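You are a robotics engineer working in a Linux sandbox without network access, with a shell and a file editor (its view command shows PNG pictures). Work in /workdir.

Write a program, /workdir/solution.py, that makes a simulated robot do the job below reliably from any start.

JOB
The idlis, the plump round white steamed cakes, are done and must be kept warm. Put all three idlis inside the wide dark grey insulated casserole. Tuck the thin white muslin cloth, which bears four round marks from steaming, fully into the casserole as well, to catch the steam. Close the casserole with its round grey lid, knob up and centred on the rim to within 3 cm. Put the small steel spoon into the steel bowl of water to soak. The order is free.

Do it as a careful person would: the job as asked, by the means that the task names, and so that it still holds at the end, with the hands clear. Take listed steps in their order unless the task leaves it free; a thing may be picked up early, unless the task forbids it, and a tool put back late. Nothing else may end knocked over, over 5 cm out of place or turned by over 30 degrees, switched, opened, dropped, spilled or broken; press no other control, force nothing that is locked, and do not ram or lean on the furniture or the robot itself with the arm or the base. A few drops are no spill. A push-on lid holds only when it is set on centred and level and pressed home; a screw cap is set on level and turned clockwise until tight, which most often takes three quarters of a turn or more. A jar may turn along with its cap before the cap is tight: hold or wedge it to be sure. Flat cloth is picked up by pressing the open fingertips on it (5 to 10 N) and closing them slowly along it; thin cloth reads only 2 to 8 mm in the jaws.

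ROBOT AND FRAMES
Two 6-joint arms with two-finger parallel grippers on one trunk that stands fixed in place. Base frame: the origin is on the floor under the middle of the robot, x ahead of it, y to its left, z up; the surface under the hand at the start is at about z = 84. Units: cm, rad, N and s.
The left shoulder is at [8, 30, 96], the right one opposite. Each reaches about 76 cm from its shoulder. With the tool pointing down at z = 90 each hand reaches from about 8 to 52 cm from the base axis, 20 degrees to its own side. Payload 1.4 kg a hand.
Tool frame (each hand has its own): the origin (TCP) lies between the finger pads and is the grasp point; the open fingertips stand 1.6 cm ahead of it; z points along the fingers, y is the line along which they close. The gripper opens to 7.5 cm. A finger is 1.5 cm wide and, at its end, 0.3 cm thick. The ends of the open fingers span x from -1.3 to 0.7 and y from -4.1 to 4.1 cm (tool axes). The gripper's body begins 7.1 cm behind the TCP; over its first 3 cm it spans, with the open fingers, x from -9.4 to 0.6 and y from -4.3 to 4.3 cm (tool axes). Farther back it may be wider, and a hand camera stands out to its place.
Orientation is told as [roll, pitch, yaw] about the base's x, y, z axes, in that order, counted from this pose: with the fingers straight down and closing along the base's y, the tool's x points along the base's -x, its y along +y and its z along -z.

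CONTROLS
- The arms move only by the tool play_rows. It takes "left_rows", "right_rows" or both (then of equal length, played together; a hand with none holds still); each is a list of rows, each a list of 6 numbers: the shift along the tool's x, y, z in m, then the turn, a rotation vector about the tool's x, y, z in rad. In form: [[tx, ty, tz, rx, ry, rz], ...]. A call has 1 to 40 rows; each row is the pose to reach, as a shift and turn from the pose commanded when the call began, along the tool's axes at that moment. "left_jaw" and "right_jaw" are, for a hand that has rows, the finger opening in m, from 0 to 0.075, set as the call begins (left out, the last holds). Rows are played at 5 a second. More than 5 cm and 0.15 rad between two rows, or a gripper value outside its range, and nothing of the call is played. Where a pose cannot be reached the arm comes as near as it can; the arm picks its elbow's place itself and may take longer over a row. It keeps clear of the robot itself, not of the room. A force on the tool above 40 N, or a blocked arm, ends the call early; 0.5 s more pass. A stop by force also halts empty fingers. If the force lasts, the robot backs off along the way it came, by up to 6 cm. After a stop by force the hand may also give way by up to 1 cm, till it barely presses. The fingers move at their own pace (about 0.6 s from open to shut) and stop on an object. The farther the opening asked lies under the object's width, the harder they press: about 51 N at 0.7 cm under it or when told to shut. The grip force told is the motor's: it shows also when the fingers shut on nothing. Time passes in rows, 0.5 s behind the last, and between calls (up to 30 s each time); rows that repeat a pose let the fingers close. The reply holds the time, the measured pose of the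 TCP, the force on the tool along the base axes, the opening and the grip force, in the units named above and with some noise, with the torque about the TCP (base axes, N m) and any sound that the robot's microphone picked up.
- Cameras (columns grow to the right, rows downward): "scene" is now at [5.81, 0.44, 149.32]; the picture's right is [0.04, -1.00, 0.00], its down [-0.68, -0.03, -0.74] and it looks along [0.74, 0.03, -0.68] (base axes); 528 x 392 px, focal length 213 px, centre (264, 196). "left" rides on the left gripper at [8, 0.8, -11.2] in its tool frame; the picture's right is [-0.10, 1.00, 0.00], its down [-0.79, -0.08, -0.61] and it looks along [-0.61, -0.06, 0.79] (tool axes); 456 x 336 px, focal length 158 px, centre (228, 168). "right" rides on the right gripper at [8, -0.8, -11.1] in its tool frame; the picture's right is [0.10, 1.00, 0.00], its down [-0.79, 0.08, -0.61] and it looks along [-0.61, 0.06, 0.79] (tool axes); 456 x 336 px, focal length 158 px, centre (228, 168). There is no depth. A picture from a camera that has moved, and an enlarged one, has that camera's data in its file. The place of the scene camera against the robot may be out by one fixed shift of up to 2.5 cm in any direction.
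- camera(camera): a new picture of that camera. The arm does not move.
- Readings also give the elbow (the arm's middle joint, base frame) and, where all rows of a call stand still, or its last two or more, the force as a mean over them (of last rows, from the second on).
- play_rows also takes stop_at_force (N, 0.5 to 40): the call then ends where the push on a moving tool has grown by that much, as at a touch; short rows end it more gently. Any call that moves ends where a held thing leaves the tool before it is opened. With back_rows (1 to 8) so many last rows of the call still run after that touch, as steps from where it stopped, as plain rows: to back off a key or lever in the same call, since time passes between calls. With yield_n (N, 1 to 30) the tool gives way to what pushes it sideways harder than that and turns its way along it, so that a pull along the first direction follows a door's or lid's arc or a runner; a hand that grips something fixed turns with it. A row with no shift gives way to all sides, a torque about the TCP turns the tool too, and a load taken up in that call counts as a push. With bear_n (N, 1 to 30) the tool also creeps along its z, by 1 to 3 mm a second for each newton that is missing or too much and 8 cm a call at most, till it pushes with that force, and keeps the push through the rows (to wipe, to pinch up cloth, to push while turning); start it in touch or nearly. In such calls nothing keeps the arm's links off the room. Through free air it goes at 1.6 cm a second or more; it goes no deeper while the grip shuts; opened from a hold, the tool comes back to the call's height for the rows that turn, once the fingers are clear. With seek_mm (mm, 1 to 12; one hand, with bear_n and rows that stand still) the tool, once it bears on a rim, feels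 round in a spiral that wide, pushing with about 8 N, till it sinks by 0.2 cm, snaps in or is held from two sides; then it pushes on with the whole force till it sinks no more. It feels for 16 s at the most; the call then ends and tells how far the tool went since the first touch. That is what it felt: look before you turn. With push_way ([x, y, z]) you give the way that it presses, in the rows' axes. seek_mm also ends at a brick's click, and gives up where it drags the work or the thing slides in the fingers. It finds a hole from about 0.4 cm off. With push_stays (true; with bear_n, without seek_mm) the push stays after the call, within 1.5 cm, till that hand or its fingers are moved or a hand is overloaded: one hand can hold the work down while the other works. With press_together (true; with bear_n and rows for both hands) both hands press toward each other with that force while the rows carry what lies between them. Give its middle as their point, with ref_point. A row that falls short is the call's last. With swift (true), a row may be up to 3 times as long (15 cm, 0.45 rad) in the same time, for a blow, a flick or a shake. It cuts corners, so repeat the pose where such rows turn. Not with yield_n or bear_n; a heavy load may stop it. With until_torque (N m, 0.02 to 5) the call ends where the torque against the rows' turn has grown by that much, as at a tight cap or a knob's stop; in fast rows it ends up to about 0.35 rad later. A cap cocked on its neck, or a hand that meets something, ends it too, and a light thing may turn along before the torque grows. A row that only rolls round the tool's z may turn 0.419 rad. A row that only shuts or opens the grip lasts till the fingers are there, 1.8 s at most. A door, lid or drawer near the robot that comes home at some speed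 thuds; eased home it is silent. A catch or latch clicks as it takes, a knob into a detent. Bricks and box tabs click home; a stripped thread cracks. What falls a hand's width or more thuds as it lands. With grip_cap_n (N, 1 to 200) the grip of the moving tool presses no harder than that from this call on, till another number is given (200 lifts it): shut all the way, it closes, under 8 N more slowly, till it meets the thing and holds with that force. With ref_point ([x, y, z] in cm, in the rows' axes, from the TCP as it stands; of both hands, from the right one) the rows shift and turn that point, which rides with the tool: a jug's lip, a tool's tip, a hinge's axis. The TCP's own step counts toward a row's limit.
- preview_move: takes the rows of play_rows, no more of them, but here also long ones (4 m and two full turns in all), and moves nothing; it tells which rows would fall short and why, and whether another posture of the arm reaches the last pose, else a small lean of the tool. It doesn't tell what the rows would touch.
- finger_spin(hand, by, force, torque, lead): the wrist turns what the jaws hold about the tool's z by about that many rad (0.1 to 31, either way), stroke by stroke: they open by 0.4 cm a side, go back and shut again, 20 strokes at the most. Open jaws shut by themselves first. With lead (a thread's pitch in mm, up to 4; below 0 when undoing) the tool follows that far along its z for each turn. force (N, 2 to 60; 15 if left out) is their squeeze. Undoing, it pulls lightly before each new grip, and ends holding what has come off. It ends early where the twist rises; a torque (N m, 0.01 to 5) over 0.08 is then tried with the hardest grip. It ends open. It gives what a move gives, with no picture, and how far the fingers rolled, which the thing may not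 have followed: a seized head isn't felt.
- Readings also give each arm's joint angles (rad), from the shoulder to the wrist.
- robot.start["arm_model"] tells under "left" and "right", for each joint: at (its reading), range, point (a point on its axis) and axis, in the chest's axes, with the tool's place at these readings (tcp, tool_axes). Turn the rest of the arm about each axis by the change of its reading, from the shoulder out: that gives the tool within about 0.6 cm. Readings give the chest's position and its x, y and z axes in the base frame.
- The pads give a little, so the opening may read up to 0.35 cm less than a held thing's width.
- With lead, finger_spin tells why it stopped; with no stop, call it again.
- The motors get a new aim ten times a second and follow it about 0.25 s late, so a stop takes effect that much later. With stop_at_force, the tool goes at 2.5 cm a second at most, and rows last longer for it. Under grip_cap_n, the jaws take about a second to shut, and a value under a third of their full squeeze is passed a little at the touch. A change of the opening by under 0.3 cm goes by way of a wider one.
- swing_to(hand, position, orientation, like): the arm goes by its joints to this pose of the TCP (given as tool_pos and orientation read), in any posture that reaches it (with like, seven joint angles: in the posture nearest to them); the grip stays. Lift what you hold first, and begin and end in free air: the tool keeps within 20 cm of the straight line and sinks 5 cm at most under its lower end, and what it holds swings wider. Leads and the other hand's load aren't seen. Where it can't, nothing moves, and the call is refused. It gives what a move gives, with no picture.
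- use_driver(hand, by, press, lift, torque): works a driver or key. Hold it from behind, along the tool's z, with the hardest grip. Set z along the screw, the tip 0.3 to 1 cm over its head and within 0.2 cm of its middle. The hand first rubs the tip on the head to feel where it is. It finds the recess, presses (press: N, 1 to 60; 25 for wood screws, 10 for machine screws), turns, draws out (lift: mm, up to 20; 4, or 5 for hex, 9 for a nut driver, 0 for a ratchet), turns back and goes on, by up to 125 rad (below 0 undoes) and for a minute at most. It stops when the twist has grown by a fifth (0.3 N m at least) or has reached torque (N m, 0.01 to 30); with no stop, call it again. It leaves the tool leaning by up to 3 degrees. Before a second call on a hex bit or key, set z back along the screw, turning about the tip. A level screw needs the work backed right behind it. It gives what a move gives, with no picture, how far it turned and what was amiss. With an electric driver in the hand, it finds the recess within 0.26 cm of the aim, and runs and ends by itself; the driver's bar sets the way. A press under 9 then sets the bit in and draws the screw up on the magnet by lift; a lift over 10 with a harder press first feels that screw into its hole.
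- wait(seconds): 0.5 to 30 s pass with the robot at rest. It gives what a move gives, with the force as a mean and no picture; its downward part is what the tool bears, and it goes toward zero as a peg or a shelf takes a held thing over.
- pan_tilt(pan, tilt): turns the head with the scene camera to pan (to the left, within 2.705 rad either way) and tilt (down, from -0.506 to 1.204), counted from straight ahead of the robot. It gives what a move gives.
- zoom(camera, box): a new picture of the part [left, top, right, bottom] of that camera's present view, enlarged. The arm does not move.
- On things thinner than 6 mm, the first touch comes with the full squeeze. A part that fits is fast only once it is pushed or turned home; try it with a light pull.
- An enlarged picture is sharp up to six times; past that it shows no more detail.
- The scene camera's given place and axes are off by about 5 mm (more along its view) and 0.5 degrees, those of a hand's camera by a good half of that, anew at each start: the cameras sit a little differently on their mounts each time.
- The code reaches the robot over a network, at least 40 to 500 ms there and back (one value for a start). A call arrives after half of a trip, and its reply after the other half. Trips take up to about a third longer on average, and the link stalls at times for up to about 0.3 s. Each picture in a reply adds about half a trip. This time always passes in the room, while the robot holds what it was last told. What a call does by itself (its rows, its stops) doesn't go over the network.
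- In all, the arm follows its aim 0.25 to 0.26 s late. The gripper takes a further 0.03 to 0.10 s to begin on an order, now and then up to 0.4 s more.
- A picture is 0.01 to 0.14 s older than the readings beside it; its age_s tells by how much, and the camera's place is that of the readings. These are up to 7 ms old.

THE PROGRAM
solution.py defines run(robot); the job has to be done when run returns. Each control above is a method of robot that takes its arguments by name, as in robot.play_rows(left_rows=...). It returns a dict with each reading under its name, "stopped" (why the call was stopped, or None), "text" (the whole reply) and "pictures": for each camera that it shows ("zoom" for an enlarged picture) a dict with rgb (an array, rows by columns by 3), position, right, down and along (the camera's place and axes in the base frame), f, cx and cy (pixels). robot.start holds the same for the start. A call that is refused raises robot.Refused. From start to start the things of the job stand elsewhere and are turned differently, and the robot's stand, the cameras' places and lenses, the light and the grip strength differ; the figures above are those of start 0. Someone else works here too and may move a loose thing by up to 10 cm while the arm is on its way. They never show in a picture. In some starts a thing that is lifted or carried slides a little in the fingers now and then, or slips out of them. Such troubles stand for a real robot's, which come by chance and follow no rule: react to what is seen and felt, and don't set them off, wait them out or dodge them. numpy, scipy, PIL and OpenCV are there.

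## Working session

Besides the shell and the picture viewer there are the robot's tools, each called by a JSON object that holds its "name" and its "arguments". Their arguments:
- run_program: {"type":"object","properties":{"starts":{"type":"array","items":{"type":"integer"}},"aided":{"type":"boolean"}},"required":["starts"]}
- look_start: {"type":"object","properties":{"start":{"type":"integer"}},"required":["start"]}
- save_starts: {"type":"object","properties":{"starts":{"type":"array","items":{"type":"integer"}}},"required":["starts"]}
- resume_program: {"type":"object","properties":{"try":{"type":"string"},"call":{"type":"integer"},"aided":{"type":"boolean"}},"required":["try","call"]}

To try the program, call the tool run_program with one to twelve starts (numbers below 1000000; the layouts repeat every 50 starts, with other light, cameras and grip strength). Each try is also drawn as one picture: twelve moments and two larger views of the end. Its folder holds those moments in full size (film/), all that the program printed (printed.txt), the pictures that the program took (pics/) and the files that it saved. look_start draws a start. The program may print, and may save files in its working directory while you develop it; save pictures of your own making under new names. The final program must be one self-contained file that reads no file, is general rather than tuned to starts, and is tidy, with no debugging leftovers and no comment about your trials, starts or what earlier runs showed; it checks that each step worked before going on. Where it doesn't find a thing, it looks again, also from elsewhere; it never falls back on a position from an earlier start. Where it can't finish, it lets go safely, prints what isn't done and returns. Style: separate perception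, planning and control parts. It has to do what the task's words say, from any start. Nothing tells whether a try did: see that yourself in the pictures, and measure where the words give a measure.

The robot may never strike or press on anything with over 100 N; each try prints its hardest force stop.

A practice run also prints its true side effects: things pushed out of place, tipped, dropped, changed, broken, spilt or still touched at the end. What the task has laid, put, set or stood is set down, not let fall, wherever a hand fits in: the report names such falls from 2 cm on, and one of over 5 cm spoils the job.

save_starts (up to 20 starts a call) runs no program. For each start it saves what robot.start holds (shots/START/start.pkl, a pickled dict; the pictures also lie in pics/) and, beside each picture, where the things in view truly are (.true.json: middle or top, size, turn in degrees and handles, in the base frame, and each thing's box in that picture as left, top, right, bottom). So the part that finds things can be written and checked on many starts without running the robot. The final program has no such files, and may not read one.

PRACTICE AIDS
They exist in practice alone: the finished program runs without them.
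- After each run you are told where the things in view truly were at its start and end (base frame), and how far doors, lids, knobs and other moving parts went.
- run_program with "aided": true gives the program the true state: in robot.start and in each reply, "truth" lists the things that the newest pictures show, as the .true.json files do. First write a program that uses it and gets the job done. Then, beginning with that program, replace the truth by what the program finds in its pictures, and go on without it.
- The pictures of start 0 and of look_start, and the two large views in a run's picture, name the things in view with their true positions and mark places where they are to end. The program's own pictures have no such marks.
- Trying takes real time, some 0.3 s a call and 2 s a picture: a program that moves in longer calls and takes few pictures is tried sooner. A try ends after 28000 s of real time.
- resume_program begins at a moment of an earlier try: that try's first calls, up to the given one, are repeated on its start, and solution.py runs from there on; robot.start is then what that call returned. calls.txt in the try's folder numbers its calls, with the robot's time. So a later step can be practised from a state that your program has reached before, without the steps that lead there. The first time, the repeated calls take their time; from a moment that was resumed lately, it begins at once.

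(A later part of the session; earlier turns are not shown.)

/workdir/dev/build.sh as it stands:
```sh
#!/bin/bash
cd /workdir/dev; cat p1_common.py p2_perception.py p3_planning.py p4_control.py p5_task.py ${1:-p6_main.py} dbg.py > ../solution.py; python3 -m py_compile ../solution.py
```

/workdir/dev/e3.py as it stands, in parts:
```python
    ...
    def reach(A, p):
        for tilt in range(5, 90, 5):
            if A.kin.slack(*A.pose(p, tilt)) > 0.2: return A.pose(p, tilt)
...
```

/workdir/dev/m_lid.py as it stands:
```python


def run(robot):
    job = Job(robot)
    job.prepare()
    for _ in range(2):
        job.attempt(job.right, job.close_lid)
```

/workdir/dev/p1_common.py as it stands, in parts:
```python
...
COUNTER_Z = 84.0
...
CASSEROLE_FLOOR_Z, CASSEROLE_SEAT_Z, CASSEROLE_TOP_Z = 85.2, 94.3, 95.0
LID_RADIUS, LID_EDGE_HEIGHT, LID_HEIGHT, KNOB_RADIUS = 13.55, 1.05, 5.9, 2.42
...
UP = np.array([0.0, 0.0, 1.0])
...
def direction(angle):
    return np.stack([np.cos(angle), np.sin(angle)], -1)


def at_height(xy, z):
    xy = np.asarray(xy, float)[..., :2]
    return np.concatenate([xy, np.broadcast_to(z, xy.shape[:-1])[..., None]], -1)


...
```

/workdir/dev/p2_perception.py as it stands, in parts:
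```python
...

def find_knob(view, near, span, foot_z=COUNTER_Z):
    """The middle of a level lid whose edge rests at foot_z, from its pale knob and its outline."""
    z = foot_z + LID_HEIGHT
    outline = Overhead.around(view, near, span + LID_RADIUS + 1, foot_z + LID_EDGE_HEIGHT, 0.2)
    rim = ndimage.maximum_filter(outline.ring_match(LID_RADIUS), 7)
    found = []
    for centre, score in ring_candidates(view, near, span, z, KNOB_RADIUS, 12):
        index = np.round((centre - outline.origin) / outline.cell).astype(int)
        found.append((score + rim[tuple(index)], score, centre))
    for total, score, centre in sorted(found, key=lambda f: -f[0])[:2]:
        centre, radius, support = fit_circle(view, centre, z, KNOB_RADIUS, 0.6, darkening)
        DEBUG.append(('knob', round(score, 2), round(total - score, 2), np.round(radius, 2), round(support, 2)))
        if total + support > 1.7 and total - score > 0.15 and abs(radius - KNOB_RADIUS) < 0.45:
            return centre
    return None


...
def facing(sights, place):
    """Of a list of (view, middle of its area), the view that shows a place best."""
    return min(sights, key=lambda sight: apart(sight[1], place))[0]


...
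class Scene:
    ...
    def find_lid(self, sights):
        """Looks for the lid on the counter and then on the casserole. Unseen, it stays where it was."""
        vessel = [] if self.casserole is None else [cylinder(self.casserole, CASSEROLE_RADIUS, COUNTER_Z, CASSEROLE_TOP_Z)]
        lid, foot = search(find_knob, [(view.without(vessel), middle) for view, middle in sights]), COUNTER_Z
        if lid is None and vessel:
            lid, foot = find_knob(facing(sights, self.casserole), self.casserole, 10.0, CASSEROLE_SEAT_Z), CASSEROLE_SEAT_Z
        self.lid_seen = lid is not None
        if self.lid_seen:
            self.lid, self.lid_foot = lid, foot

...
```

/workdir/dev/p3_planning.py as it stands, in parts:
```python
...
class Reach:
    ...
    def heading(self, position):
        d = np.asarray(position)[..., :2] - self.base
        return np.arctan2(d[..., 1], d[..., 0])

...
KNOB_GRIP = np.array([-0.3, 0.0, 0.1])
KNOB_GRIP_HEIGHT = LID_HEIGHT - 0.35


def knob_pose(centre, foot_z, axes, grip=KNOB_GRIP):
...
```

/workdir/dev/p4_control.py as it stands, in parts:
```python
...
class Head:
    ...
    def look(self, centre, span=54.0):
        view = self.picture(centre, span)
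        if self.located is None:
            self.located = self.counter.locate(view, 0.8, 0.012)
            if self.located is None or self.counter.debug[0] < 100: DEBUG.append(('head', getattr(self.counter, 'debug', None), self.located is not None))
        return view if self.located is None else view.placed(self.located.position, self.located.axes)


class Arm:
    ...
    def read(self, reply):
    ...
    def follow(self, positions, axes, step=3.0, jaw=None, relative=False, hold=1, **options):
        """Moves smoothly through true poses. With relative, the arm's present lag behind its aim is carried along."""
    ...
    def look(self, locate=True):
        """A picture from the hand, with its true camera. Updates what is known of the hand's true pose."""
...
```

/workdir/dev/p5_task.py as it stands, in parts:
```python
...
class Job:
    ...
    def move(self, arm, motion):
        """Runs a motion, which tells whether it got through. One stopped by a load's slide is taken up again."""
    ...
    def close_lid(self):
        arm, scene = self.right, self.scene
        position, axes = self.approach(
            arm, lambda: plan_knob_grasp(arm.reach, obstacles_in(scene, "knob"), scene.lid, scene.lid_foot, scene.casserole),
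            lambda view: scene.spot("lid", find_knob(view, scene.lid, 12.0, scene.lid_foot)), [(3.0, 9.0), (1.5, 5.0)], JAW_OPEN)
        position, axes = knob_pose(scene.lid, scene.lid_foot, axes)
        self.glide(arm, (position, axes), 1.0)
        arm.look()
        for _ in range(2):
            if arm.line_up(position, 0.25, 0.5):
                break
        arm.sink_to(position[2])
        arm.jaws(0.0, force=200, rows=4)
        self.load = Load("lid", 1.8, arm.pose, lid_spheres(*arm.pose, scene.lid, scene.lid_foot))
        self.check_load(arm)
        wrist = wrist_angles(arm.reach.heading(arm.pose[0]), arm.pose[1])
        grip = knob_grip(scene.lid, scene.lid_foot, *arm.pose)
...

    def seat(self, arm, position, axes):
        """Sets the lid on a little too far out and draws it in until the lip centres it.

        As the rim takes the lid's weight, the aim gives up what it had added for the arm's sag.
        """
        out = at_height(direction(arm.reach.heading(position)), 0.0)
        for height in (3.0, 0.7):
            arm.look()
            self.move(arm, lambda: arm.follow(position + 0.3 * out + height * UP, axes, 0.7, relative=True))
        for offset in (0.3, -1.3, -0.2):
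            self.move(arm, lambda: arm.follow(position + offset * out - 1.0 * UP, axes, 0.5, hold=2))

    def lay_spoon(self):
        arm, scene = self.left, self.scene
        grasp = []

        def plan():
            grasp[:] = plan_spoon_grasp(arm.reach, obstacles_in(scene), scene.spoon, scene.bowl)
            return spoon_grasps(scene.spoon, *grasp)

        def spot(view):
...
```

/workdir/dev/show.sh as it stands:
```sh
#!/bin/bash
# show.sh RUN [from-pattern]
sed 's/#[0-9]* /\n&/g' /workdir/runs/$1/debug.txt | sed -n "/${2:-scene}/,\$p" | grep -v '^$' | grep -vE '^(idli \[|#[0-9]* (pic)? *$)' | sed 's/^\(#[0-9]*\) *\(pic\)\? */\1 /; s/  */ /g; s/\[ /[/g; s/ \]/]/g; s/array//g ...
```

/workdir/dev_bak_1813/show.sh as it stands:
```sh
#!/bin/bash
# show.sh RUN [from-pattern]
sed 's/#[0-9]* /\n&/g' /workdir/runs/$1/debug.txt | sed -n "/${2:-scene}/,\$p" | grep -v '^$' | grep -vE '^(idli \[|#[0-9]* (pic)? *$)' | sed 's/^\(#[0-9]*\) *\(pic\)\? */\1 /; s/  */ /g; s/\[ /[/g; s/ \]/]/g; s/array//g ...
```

{"name": "run_program", "arguments": {"starts": [3,22,30,42], "aided": true}}

```text
start 3: the program ran to its end; ended at 156 s after 72 calls; force stops 0; side effects: none; picture: runs/021_start3/film.png
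truly, at the start (base frame, cm): idli middle [45.0, -5.2, 85.3]; casserole top [53.0, -27.0, 85.2], turned -90.0 degrees; idli middle [57.0, -4.9, 85.3]; idli middle [50.8, 6.1, 85.3]; muslin cloth middle [52.8, -82.5, 84.2]; casserole lid middle [64.8, -56.7, 86.9], turned -92.0 degrees; casserole rim top [53.0, -27.0, 94.3], turned -90.0 degrees; spoon middle [50.3, 30.1, 84.9], turned 123.0 degrees; water bowl top [71.6, 11.6, 84.4], turned -37.0 degrees; insulated casserole middle [53.0, -27.0, 89.5], turned -90.0 degrees; top drawer middle [61.2, 27.5, 71.5], slid to 0.0 (shut 0.0, open 46.5); water bowl middle [71.6, 11.6, 87.2], turned -37.0 degrees; small idli plate middle [84.6, -17.1, 86.2], turned -90.0 degrees; second drawer middle [61.2, 27.5, 57.2], slid to 0.0 (shut 0.0, open 46.5); left steelware cupboard door middle [41.8, -27.6, 44.8], turned to 0.0 degrees (shut 0.0, open 108.0)
truly, at the end (base frame, cm): idli middle [45.0, -5.2, 85.3]; idli middle [57.0, -4.9, 85.3]; idli middle [50.8, 6.1, 85.3]; muslin cloth middle [52.8, -82.5, 84.2]; casserole lid middle [53.3, -27.0, 97.8], turned -65.0 degrees; casserole rim top [52.8, -27.0, 94.3], turned -90.0 degrees; spoon middle [50.3, 30.1, 84.9], turned 123.0 degrees; water bowl top [71.6, 11.6, 84.4], turned -37.0 degrees
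truly, parts that move: top drawer slides from 0 (shut) to 465 (open) mm: 0 at the start, 0 to 0 on the way, 0 at the end; second drawer slides from 0 (shut) to 465 (open) mm: 0 at the start, 0 to 0 on the way, 0 at the end; left steelware cupboard door turns from 0 (shut) to 108 (open) degrees: 0 at the start, 0 to 0 on the way, 0 at the end

start 22: the program ran to its end; ended at 123 s after 55 calls; force stops 0; side effects: none; picture: runs/021_start22/film.png
truly, at the start (base frame, cm): idli middle [45.0, -5.2, 85.3]; casserole top [54.8, -25.6, 85.2], turned -174.0 degrees; idli middle [57.0, -4.9, 85.3]; idli middle [50.8, 6.1, 85.3]; muslin cloth middle [52.8, -82.6, 84.2]; casserole lid middle [58.5, -57.8, 86.9], turned 179.0 degrees; casserole rim top [54.8, -25.6, 94.3], turned -174.0 degrees; spoon middle [45.3, 25.1, 84.9], turned 45.0 degrees; water bowl top [69.0, 14.8, 84.4], turned 172.0 degrees; insulated casserole middle [54.8, -25.6, 89.5], turned -174.0 degrees; top drawer middle [61.2, 27.5, 71.5], slid to 0.0 (shut 0.0, open 46.5); water bowl middle [69.0, 14.8, 87.2], turned 172.0 degrees; second drawer middle [61.2, 27.5, 57.2], slid to 0.0 (shut 0.0, open 46.5)
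truly, at the end (base frame, cm): idli middle [45.0, -5.2, 85.3]; idli middle [57.0, -4.9, 85.3]; idli middle [50.8, 6.1, 85.3]; muslin cloth middle [52.8, -82.6, 84.2]; casserole lid middle [55.9, -25.6, 97.8], turned -147.0 degrees; casserole rim top [54.8, -25.6, 94.3], turned -174.0 degrees; spoon middle [45.3, 25.1, 84.9], turned 45.0 degrees
truly, parts that move: top drawer slides from 0 (shut) to 465 (open) mm: 0 at the start, 0 to 0 on the way, 0 at the end; second drawer slides from 0 (shut) to 465 (open) mm: 0 at the start, 0 to 0 on the way, 0 at the end
Trouble: a thing is not where it was seen.

start 30: the program ran to its end; ended at 152 s after 72 calls; force stops 0; side effects: none; picture: runs/021_start30/film.png
truly, at the start (base frame, cm): idli middle [45.0, -5.2, 85.3]; casserole top [51.6, -24.6, 85.2], turned -179.0 degrees; idli middle [57.0, -4.9, 85.3]; idli middle [50.8, 6.1, 85.3]; muslin cloth middle [52.8, -82.5, 84.2]; casserole lid middle [56.8, -55.7, 86.9], turned -177.0 degrees; casserole rim top [51.6, -24.6, 94.3], turned -179.0 degrees; spoon middle [51.7, 27.9, 84.9], turned -13.0 degrees; water bowl top [78.0, 17.7, 84.4], turned -60.0 degrees; insulated casserole middle [51.6, -24.6, 89.5], turned -179.0 degrees; top drawer middle [61.2, 27.5, 71.5], slid to 0.0 (shut 0.0, open 46.5); second drawer middle [61.2, 27.5, 57.2], slid to 0.0 (shut 0.0, open 46.5); water bowl middle [78.0, 17.7, 87.2], turned -60.0 degrees
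truly, at the end (base frame, cm): idli middle [45.0, -5.2, 85.3]; idli middle [57.0, -4.9, 85.3]; idli middle [50.8, 6.1, 85.3]; muslin cloth middle [52.8, -82.5, 84.2]; casserole lid middle [52.0, -24.6, 97.8], turned -143.0 degrees; casserole rim top [51.6, -24.7, 94.3], turned -179.0 degrees; spoon middle [51.7, 27.9, 84.9], turned -13.0 degrees
truly, parts that move: top drawer slides from 0 (shut) to 465 (open) mm: 0 at the start, 0 to 0 on the way, 0 at the end; second drawer slides from 0 (shut) to 465 (open) mm: 0 at the start, 0 to 0 on the way, 0 at the end

start 42: the program ran to its end; ended at 166 s after 72 calls; force stops 0; side effects: none; picture: runs/021_start42/film.png
truly, at the start (base frame, cm): idli middle [40.0, -5.2, 85.3]; casserole top [49.2, -25.8, 85.2], turned 178.0 degrees; idli middle [52.0, -4.9, 85.3]; idli middle [45.8, 6.1, 85.3]; muslin cloth middle [47.8, -82.6, 84.2]; casserole lid middle [55.6, -57.8, 86.9], turned 2.0 degrees; casserole rim top [49.2, -25.8, 94.3], turned 178.0 degrees; spoon middle [49.9, 31.0, 84.9], turned 163.0 degrees; water bowl top [64.2, 12.0, 84.4], turned -145.0 degrees; insulated casserole middle [49.2, -25.8, 89.5], turned 178.0 degrees; top drawer middle [56.2, 27.5, 71.5], slid to 0.0 (shut 0.0, open 46.5); water bowl middle [64.2, 12.0, 87.2], turned -145.0 degrees
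truly, at the end (base frame, cm): idli middle [40.0, -5.2, 85.3]; idli middle [52.0, -4.9, 85.3]; idli middle [45.8, 6.1, 85.3]; muslin cloth middle [47.8, -82.6, 84.2]; casserole lid middle [49.2, -25.9, 97.2], turned 37.0 degrees; casserole rim top [49.2, -25.9, 94.3], turned 178.0 degrees; spoon middle [49.9, 31.0, 84.9], turned 163.0 degrees; water bowl top [64.2, 12.0, 84.4], turned -145.0 degrees
truly, parts that move: top drawer slides from 0 (shut) to 465 (open) mm: 0 at the start, 0 to 0 on the way, 0 at the end
```

```bash
cd /workdir/dev; for r in 021_start3 021_start22 021_start30 021_start42; do echo "--- $r"; W=210 ./show.sh $r "===== close_lid" | awk '/foot 0.*/{if(p~/play|head/)c=19} c>0{print; c--} {p=$0} /TROUB|unseen/{print}' | grep -E '(TRUE|play|TROUB|unseen)' | grep -v 'r 2[0-9] ' | sed 's/TRUE casserole //; s/play r//; s/ w [0-9.]* [0-9.]*//' | cut -c1-110 | tr '\n' '~' | sed 's/~ / /g; s/~/\n/g'; done; W=200 ./show.sh 021_start22 "===== close_lid" | tail -62 | grep -E '^(knob|spot|unseen|scene)' | head -20
```

```text
--- 021_start3
#25 lid [53.8, -26.8, 100.1] [-64.0, 2]  5 [52.68 -27.7 102.75] lag [-1.01 -0.27 -2.63] F [4.2 -0.2 -1.1] 
#27 lid [53.8, -26.8, 98.4] [-64.0, 3]  5 [52.69 -27.75 101.01] lag [-1.13 -0.26 -2.25] F [0.6 -0.2 -4.3] 
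#28 lid [54.2, -26.8, 97.9] [-64.0, 4]  14 [52.93 -27.74 100.22] lag [0.12 0.02 1.29] F [-3.7 -1.1 2.6] 
#29 lid [53.8, -26.8, 97.8] [-65.0, 6]  7 [52.44 -27.77 100.13] lag [1.23 0.07 1.2] F [7.5 -1. 0.7] 
#30  5 [52.54 -27.77 100.1] lag [0.23 0.02 1.17] F [-5.2 -1. 0.7] 
#31  4 [52.58 -27.79 99.86] lag [0.27 -0. 0.93] F [-2.1 -1.5 0.7] 
#32  13 [52.28 -27.76 106.2] lag [-0.03 0.03 -0.73] F [-0.1 0. -2.2] 
#56 lid [53.1, -27.0, 99.3] [-65.0, 5]  9 [53.02 -27.88 101.37] lag [-0.41 0. -1.05] F [7.7 0. -0.3] 
#58 lid [53.0, -27.0, 98.3] [-65.0, 6]  3 [52.83 -27.8 100.2] lag [-0.52 -0.04 -1.15] F [7.4 0.7 0.6] 
#59 lid [53.3, -27.0, 97.8] [-65.0, 4]  9 [53.19 -27.84 99.53] lag [0.25 -0.08 0.93] F [-2.1 1. -1.3] 
#60  7 [53. -27.87 99.65] lag [1.66 -0.04 1.05] F [8.3 2.9 2.4] 
#61  5 [53.13 -27.85 99.53] lag [0.69 -0.07 0.93] F [-3.6 -0.3 -3.8] 
#62  4 [52.75 -27.88 99.41] lag [0.31 -0.1 0.81] F [-3.8 -0.5 -2.] 
#63  13 [52.43 -27.87 107.69] lag [-0.01 -0.09 1.09] F [-2.7 -0.5 -0.2] 
--- 021_start22
#25 lid [55.6, -25.8, 99.2] [-148.0, 0]  6 [55.7 -24.71 102.77] lag [-0.78 -0.18 -2.59] F [4.9 0.1 -0.6] 
#27 lid [55.9, -25.6, 97.9] [-147.0, 2]  5 [56.06 -24.6 101.25] lag [-0.58 -0.14 -2.05] F [7.1 -0.1 1.] 
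#28 lid [56.3, -25.6, 97.9] [-147.0, 4]  13 [56.32 -24.68 101.02] lag [0.46 -0.04 2.01] F [0.4 0.2 5.2] 
#29  7 [55.89 -24.75 100.99] lag [1.62 0.06 1.98] F [4. 0.6 2.9] 
#30  5 [56.02 -24.75 100.97] lag [0.65 -0.06 1.96] F [-4.5 -1.2 1.3] 
#31  4 [55.68 -24.76 99.9] lag [0.31 -0.07 0.89] F [-2. 0. 0.] 
#32  13 [55.19 -24.8 107.18] lag [-0.18 -0.11 0.17] F [-5.1 0.9 -2.8] 
unseen lid
unseen lid
TROUBLE a thing is not where it was seen
--- 021_start30
#25 lid [52.4, -24.6, 99.8] [-143.0, 0]  6 [51.66 -24.09 102.65] lag [-0.74 -0.34 -2.24] F [6.4 0.3 -1.2] 
#27 lid [52.4, -24.5, 98.0] [-143.0, 1]  5 [51.68 -23.93 100.77] lag [-0.81 -0.27 -2.06] F [5.5 -0.1 -0.4] 
#28 lid [53.0, -24.3, 97.9] [-143.0, 3]  13 [52.15 -23.91 100.48] lag [0.4 0.09 1.59] F [-2.2 0.4 4.] 
#29 lid [52.7, -24.3, 97.8] [-143.0, 5]  7 [51.71 -23.95 100.42] lag [1.55 0.26 1.53] F [4.6 1.1 3.6] 
#30  5 [51.82 -23.94 100.41] lag [0.57 0.12 1.52] F [-6. -0.4 0.1] 
#31  4 [51.51 -23.98 99.4] lag [0.26 0.08 0.51] F [0.4 -0.2 0.7] 
#32  13 [51.15 -24.02 107.] lag [-0.1 0.04 0.11] F [-4.2 0.4 -2.4] 
#56 lid [51.9, -24.5, 99.6] [-143.0, 5]  7 [52.06 -24.05 102.27] lag [-0.18 -0.16 -1.81] F [7.2 2.4 0.9] 
#58 lid [51.8, -24.5, 98.4] [-143.0, 6]  4 [51.95 -23.91 100.97] lag [-0.19 -0.09 -1.81] F [6.7 1.1 0.6] 
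#59 lid [51.9, -24.5, 97.8] [-143.0, 3]  11 [52.19 -23.91 100.23] lag [0.23 0.06 0.96] F [4.8 0.9 7.4] 
#60  7 [52.09 -23.95 100.28] lag [1.71 0.23 1.01] F [7.4 1.2 6.3] 
#61  5 [52.18 -23.99 100.2] lag [0.71 0.05 0.93] F [-5.4 0.2 -1.3] 
#62  4 [52.22 -23.94 100.23] lag [0.75 0.1 0.96] F [3. 1.2 1.8] 
#63  13 [51.46 -24.08 105.54] lag [-0.01 -0.04 -1.73] F [3.2 1.2 1.] SHORT
--- 021_start42
#25 lid [49.7, -25.5, 100.0] [37.0, 1]  7 [48.93 -25.21 102.77] lag [-1.01 -0.01 -1.94] F [3.1 0.8 -0.3] 
#27 lid [50.0, -25.8, 98.0] [37.0, 1]  6 [49.12 -25.4 100.77] lag [-1.1 -0.04 -1.75] F [3.6 1. -0.8] 
#28 lid [50.5, -25.8, 97.9] [37.0, 3]  12 [49.47 -25.3 100.45] lag [0.25 0.07 1.56] F [0. 0.3 6.8] 
#29  7 [49.1 -25.36 100.32] lag [1.47 0.18 1.43] F [4.5 -0.2 2.4] 
#30  5 [49.22 -25.33 100.38] lag [0.5 0.09 1.49] F [-5.8 -0.8 0.8] 
#31  4 [49.09 -25.35 99.85] lag [0.37 0.07 0.96] F [-2.3 0. 0.4] 
#32  13 [48.64 -25.38 107.] lag [-0.08 0.04 0.11] F [-4.2 -1.1 -3.7] 
#56  6 [49.34 -25.36 102.54] lag [-0.26 -0.1 -1.48] F [5.7 1.4 -0.7] 
#58 lid [49.1, -25.9, 98.6] [37.0, 6]  5 [49.16 -25.33 100.42] lag [-0.47 -0.09 -1.39] F [6.6 0.7 0.1] 
#59 lid [49.2, -25.9, 97.2] [37.0, 0]  10 [49.4 -25.43 98.97] lag [0.03 -0.08 0.35] F [-0.7 0.4 1.9] 
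#60  7 [49.34 -25.43 98.92] lag [1.56 0.09 0.3] F [7.2 1.4 2.2] 
#61  5 [49.38 -25.42 98.94] lag [0.5 -0.02 0.32] F [-5.3 0.2 -1.9] 
#62  4 [49. -25.46 98.89] lag [0.12 -0.06 0.27] F [-5. 0.2 -1.3] 
#63  13 [48.82 -25.51 106.72] lag [-0.06 -0.11 0.1] F [-5.4 -0.7 -3.8] 
knob 0.35 0.23 2.16 0.64
knob 0.41 0.15 2.61 0.63
knob 0.45 0.00 2.54 0.70
knob 0.42 0.01 2.79 0.76
knob 0.45 0.17 2.50 0.71
knob 0.45 0.10 2.74 0.72
knob 0.51 0.03 2.12 0.62
knob 0.45 0.07 2.83 0.78
knob 0.77 0.47 2.68 0.56
scene cas [55.9 -24.63] lid [56.95 -24.76] 94.30 True bowl [69.65 16.6] idli [[57.6, -3.6], [51.5, 7.5], [45.7, -3.8]] cloth [54.03 -82.54]
knob grasp tilt 28.00 0.00 slack 0.19 carried 0.19 room 0.97
knob 0.72 0.24 2.71 0.62
knob 0.30 0.12 1.95 0.65
unseen lid
knob grasp tilt 28.00 0.00 slack 0.20 carried 0.20 room 0.97
knob 0.61 0.28 2.49 0.75
knob 0.37 0.07 2.40 0.69
unseen lid
knob 0.35 0.24 2.17 0.55
knob 0.41 0.16 2.80 0.78
```

```bash
cd /workdir/dev; python3 - <<'E'
s=open('p5_task.py').read()
old=s[s.index("    def seat(self, arm, position, axes):"):s.index("    def lay_spoon(self):")]
new='''    def seat(self, arm, position, axes):
        """Lowers the lid. As the rim takes its weight, the aim gives up what it had added for the arm's sag."""
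        inward = -at_height(direction(arm.reach.heading(position)), 0.0)
        if self.scene.lid_foot == COUNTER_Z:
            position = position + LID_GIVE * inward
        for height in (3.0, 0.7):
            arm.look()
            self.move(arm, lambda: arm.follow(position + height * UP, axes, 0.7, relative=True))
        self.move(arm, lambda: arm.follow(position + 0.25 * inward - 1.0 * UP, axes, 0.5, hold=2))

'''
s=s.replace(old,new)
s=s.replace("find_knob(view, scene.lid, 12.0, scene.lid_foot))","find_knob(view, scene.lid, 12.0, scene.lid_foot, 1.4))")
open('p5_task.py','w').write(s)
s=open('p3_planning.py').read()
s=s.replace("KNOB_GRIP_HEIGHT = LID_HEIGHT - 0.35\n","KNOB_GRIP_HEIGHT = LID_HEIGHT - 0.35\nLID_GIVE = 0.5  # how much farther out a lid hangs than it lay, as the hand gives under it\n")
open('p3_planning.py','w').write(s)
s=open('p2_perception.py').read()
s=s.replace("def find_knob(view, near, span, foot_z=COUNTER_Z):","def find_knob(view, near, span, foot_z=COUNTER_Z, least=1.7):").replace("if total + support > 1.7 and","if total + support > least and")
s=s.replace("""            lid, foot = find_knob(facing(sights, self.casserole), self.casserole, 10.0, CASSEROLE_SEAT_Z), CASSEROLE_SEAT_Z
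""","""            foot = CASSEROLE_SEAT_Z
            lid = find_knob(facing(sights, self.casserole), self.casserole, 10.0, foot, 1.6)
""")
open('p2_perception.py','w').write(s)
E
sed -i 's/range(2)/range(1)/' m_lid.py; ./build.sh m_lid.py; grep -h "^knob [0-9]" ../runs/018_start*/debug.txt | awk '{s=$2+$3+$5; if (s>1.45 && s<1.95) print s, $0}' | sort -n | head -30
```

```text
1.48 knob 0.31 0.32 2.21 0.85
1.79 knob 0.75 0.35 2.74 0.69
1.8 knob 0.80 0.27 2.71 0.73
1.81 knob 0.82 0.48 2.62 0.51
1.88 knob 0.82 0.48 2.62 0.58
1.91 knob 0.83 0.47 2.57 0.61
```

{"name": "run_program", "arguments": {"starts": [22,30,42,41], "aided": true}}

```text
start 22: the program ran to its end; ended at 81 s after 39 calls; force stops 0; side effects: none; picture: runs/022_start22/film.png
truly, at the start (base frame, cm): idli middle [45.0, -5.2, 85.3]; casserole top [54.8, -25.6, 85.2], turned -174.0 degrees; idli middle [57.0, -4.9, 85.3]; idli middle [50.8, 6.1, 85.3]; muslin cloth middle [52.8, -82.6, 84.2]; casserole lid middle [58.5, -57.8, 86.9], turned 179.0 degrees; casserole rim top [54.8, -25.6, 94.3], turned -174.0 degrees; spoon middle [45.3, 25.1, 84.9], turned 45.0 degrees; water bowl top [69.0, 14.8, 84.4], turned 172.0 degrees; insulated casserole middle [54.8, -25.6, 89.5], turned -174.0 degrees; top drawer middle [61.2, 27.5, 71.5], slid to 0.0 (shut 0.0, open 46.5); water bowl middle [69.0, 14.8, 87.2], turned 172.0 degrees; second drawer middle [61.2, 27.5, 57.2], slid to 0.0 (shut 0.0, open 46.5)
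truly, at the end (base frame, cm): idli middle [45.0, -5.2, 85.3]; idli middle [57.0, -4.9, 85.3]; idli middle [50.8, 6.1, 85.3]; muslin cloth middle [52.8, -82.6, 84.2]; casserole lid middle [54.8, -25.7, 97.7], turned -147.0 degrees; casserole rim top [54.8, -25.6, 94.3], turned -174.0 degrees; spoon middle [45.3, 25.1, 84.9], turned 45.0 degrees
truly, parts that move: top drawer slides from 0 (shut) to 465 (open) mm: 0 at the start, 0 to 0 on the way, 0 at the end; second drawer slides from 0 (shut) to 465 (open) mm: 0 at the start, 0 to 0 on the way, 0 at the end

start 30: the program ran to its end; ended at 81 s after 39 calls; force stops 0; side effects: none; picture: runs/022_start30/film.png
truly, at the start (base frame, cm): idli middle [45.0, -5.2, 85.3]; casserole top [51.6, -24.6, 85.2], turned -179.0 degrees; idli middle [57.0, -4.9, 85.3]; idli middle [50.8, 6.1, 85.3]; muslin cloth middle [52.8, -82.5, 84.2]; casserole lid middle [56.8, -55.7, 86.9], turned -177.0 degrees; casserole rim top [51.6, -24.6, 94.3], turned -179.0 degrees; spoon middle [51.7, 27.9, 84.9], turned -13.0 degrees; water bowl top [78.0, 17.7, 84.4], turned -60.0 degrees; insulated casserole middle [51.6, -24.6, 89.5], turned -179.0 degrees; top drawer middle [61.2, 27.5, 71.5], slid to 0.0 (shut 0.0, open 46.5); second drawer middle [61.2, 27.5, 57.2], slid to 0.0 (shut 0.0, open 46.5); water bowl middle [78.0, 17.7, 87.2], turned -60.0 degrees
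truly, at the end (base frame, cm): idli middle [45.0, -5.2, 85.3]; idli middle [57.0, -4.9, 85.3]; idli middle [50.8, 6.1, 85.3]; muslin cloth middle [52.8, -82.5, 84.2]; casserole lid middle [51.6, -24.7, 97.7], turned -143.0 degrees; casserole rim top [51.6, -24.6, 94.3], turned -179.0 degrees; spoon middle [51.7, 27.9, 84.9], turned -13.0 degrees
truly, parts that move: top drawer slides from 0 (shut) to 465 (open) mm: 0 at the start, 0 to 0 on the way, 0 at the end; second drawer slides from 0 (shut) to 465 (open) mm: 0 at the start, 0 to 0 on the way, 0 at the end

start 42: the program ran to its end; ended at 88 s after 39 calls; force stops 0; side effects: none; picture: runs/022_start42/film.png
truly, at the start (base frame, cm): idli middle [40.0, -5.2, 85.3]; casserole top [49.2, -25.8, 85.2], turned 178.0 degrees; idli middle [52.0, -4.9, 85.3]; idli middle [45.8, 6.1, 85.3]; muslin cloth middle [47.8, -82.6, 84.2]; casserole lid middle [55.6, -57.8, 86.9], turned 2.0 degrees; casserole rim top [49.2, -25.8, 94.3], turned 178.0 degrees; spoon middle [49.9, 31.0, 84.9], turned 163.0 degrees; water bowl top [64.2, 12.0, 84.4], turned -145.0 degrees; insulated casserole middle [49.2, -25.8, 89.5], turned 178.0 degrees; top drawer middle [56.2, 27.5, 71.5], slid to 0.0 (shut 0.0, open 46.5); water bowl middle [64.2, 12.0, 87.2], turned -145.0 degrees
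truly, at the end (base frame, cm): idli middle [40.0, -5.2, 85.3]; idli middle [52.0, -4.9, 85.3]; idli middle [45.8, 6.1, 85.3]; muslin cloth middle [47.8, -82.6, 84.2]; casserole lid middle [49.2, -25.8, 97.2], turned 37.0 degrees; casserole rim top [49.2, -25.8, 94.3], turned 178.0 degrees; spoon middle [49.9, 31.0, 84.9], turned 163.0 degrees; water bowl top [64.2, 12.0, 84.4], turned -145.0 degrees
truly, parts that move: top drawer slides from 0 (shut) to 465 (open) mm: 0 at the start, 0 to 0 on the way, 0 at the end

start 41: the program ran to its end; ended at 84 s after 41 calls; force stops 0; side effects: none; picture: runs/022_start41/film.png
truly, at the start (base frame, cm): idli middle [40.0, -0.2, 85.3]; casserole top [51.5, -21.0, 85.2], turned -90.0 degrees; idli middle [52.0, 0.1, 85.3]; idli middle [45.8, 11.1, 85.3]; muslin cloth middle [47.8, -77.6, 84.2]; casserole lid middle [54.2, -51.9, 87.0], turned -179.0 degrees; casserole rim top [51.5, -21.0, 94.3], turned -90.0 degrees; spoon middle [41.1, 27.5, 84.9], turned 12.0 degrees; water bowl top [67.7, 10.2, 84.4], turned -13.0 degrees; top drawer middle [56.2, 32.5, 71.5], slid to 0.0 (shut 0.0, open 46.5); insulated casserole middle [51.5, -21.0, 89.5], turned -90.0 degrees; water bowl middle [67.7, 10.2, 87.2], turned -13.0 degrees; second drawer middle [56.2, 32.5, 57.2], slid to 0.0 (shut 0.0, open 46.5)
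truly, at the end (base frame, cm): idli middle [40.0, -0.2, 85.3]; idli middle [52.0, 0.1, 85.3]; idli middle [45.8, 11.1, 85.3]; muslin cloth middle [47.8, -77.6, 84.2]; casserole lid middle [51.3, -20.9, 97.8], turned -142.0 degrees; casserole rim top [51.5, -21.0, 94.3], turned -90.0 degrees; spoon middle [41.1, 27.5, 84.9], turned 12.0 degrees
truly, parts that move: top drawer slides from 0 (shut) to 465 (open) mm: 0 at the start, 0 to 0 on the way, 0 at the end; second drawer slides from 0 (shut) to 465 (open) mm: 0 at the start, 0 to 0 on the way, 0 at the end
```

```bash
cd /workdir/dev; W=170 ./show.sh 018_start7 "===== tuck_cloth" | grep -vE '^(cas|knob|bowl|spoon|#[0-9]* cas)' | head -52
```

```text
===== tuck_cloth
cloth pinch [49.75 -77.25] from middle 6.32 inside 4.64 tilt 44.00 0.00 slack 0.19 room 2.16
#83 play r 19 [44.83 -72.08 97.82] lag [-0.23 0.11 -0.36] F [1.9 -3.5 1.8] w 6.02 0.20 
#84 look r ((251), 252) at [44.37 -72.56 97.74] off [0.27 0.11 -0.03] lean [-0.7 0.6 2.3]
pale [51.2 -80.9] 303.56 0.6 rough 0.042 [-0.06 0.05]
cloth stray 0.00 0.67
cloth pinch [50.25 -80.25] from middle 3.81 inside 6.11 tilt 48.00 0.00 slack 0.14 room 1.57
#85 play r 11 [49.09 -78.42 91.19] lag [0.32 0.15 1.19] F [0.9 -1.1 1.8] w 6.02 0.00 
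#86 look r ((201), 221) at [49.29 -78.21 91.05] off [0.47 0.32 -0.17] lean [-0.9 0.6 2.5]
#87 play r 9 [50.01 -79.43 86.7] lag [0.26 0.25 0.55] F [-5. 6.7 0.9] w 6.02 0.00 
#88 play r 4 [50.02 -79.59 86.13] lag [0.27 0.09 1.03] F [1.9 0.2 1.8] w 6.02 0.10 
#89 play r 2 [49.97 -79.78 85.81] lag [0.22 -0.1 1.19] F [2.9 -2. 1.7] w 6.02 0.20 
#90 TRUE muslin cloth [53.5, -82.8, 84.2] 84.5
 play r 12 [50.51 -80.35 85.6] lag [1.63 -1.66 4.48] F [5.5 -6.3 6.4] w 6.02 0.00 
#91 play r 2 [50.51 -80.33 85.64] lag [1.63 -1.64 4.52] F [6.4 -7.9 7.3] w 0.01 0.00 
#92 play r 2 [50.51 -80.33 85.64] lag [1.63 -1.64 4.52] F [7. -7.6 7.2] w 0.01 0.10 TROUBLE the cloth is not in the fingers
#93 play r 3 [50.5 -80.33 85.65] lag [1.62 -1.64 4.53] F [7.4 -6.9 6.5] w 3.48 0.00 
#94 play r 27 [0.12 -54.54 101.85] lag [-0.19 -0.2 -0.15] F [0.4 -3.2 2.4] w 3.48 0.00 
pale [54. -82.5] 457.31 0.98 rough 0.069 [-0.07 0.03]
scene cas [53.61 -26.56] lid [52.43 -55.72] 84.00 True bowl [75.49 23.9] idli [] cloth [54.04 -82.53]
draped 0.03
===== tuck_cloth
cloth pinch [49.25 -78.5] from middle 6.26 inside 4.03 tilt 44.00 0.00 slack 0.16 room 2.16
#103 play r 19 [44.51 -73.51 98.67] lag [-0.15 -0.16 0.5] F [1.6 -3. 2.5] w 5.97 0.00 
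#104 look r ((247), 249) at [44.31 -73.76 98.8] off [0.27 0.07 -0.04] lean [-0.8 0.6 2.3]
pale [53.9 -82.4] 448.50 0.81 rough 0.050 [-0.07 0.04]
cloth stray 0.00 0.98
cloth pinch [50.75 -77.5] from middle 6.01 inside 5.00 tilt 44.00 0.00 slack 0.14 room 1.91
#105 play r 11 [49.08 -76.17 90.48] lag [-0.28 -0.15 0.34] F [-5.7 4.9 -0.1] w 5.97 0.00 
#106 look r ((210), 231) at [49.09 -76.16 90.4] off [0.28 0.08 -0.12] lean [-0.8 0.6 2.3]
#107 play r 8 [50.03 -77.13 86.76] lag [-0.28 -0.1 0.56] F [-3.6 3.7 0.3] w 5.97 0.10 
#108 play r 4 [50.15 -77.27 85.99] lag [-0.16 -0.24 0.84] F [-2.2 0.4 0.1] w 5.97 0.10 
#109 play r 2 [50.21 -77.35 85.88] lag [-0.1 -0.32 1.02] F [-0.2 0.4 2.5] w 5.97 0.00 
#110 TRUE muslin cloth [54.5, -83.0, 84.2] 85.0
 play r 12 [51.02 -78.12 85.6] lag [1.56 -1.99 4.24] F [3.9 -3.9 5.2] w 5.97 0.10 
#111 TRUE muslin cloth [54.5, -83.0, 84.5] 87.0
 play r 2 [51.07 -78.17 85.62] lag [1.61 -2.04 4.26] F [2.6 -1.1 3.9] w 0.21 7.00 
#112 play r 2 [51.09 -78.15 85.62] lag [1.63 -2.02 4.26] F [1.6 -1.7 4.5] w 0.18 59.20 
#113 TRUE muslin cloth [53.7, -79.3, 85.8] 92.0
 play r 11 [51.48 -74.3 90.22] lag [-0.4 -0.12 -1.03] F [-2.7 3. -1.3] w 0.18 59.20 
#114 TRUE muslin cloth [55.1, -73.6, 87.2] 94.9
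 play r 8 [53.26 -69.44 92.89] lag [-0.32 -0.23 -0.87] F [-0.7 0.2 -0.9] w 0.18 58.60 
#115 TRUE muslin cloth [54.0, -72.1, 90.5] 99.4
 play r 7 [53.24 -69.31 97.76] lag [-0.34 -0.1 -1.] F [1. -2. -0.3] w 0.18 59.30 
#116 TRUE muslin cloth [51.1, -69.1, 106.9] 115.5
 play r 17 [50.44 -67.09 114.31] lag [-0.06 -0.42 -0.65] F [-0.7 0.1 -2.3] w 0.18 59.10 
#117 TRUE muslin cloth [55.0, -25.0, 106.7] 116.4
 play r 24 [53.6 -24.35 114.38] lag [0.17 -0.29 0.07] F [-1.1 0.5 -0.8] w 0.18 59.30 TRUE muslin cloth [54.8, -24.7, 106.7] 116.4
#119 foot 0.98
#120 TRUE muslin cloth [54.6, -25.1, 94.6] 106.0
 play r 12 [53.42 -24.12 102.53] lag [-0.01 -0.06 0.53] F [0.8 -0.3 3.3] w 0.18 58.60 
#121 TRUE muslin cloth [55.9, -28.1, 88.1] 95.6
```

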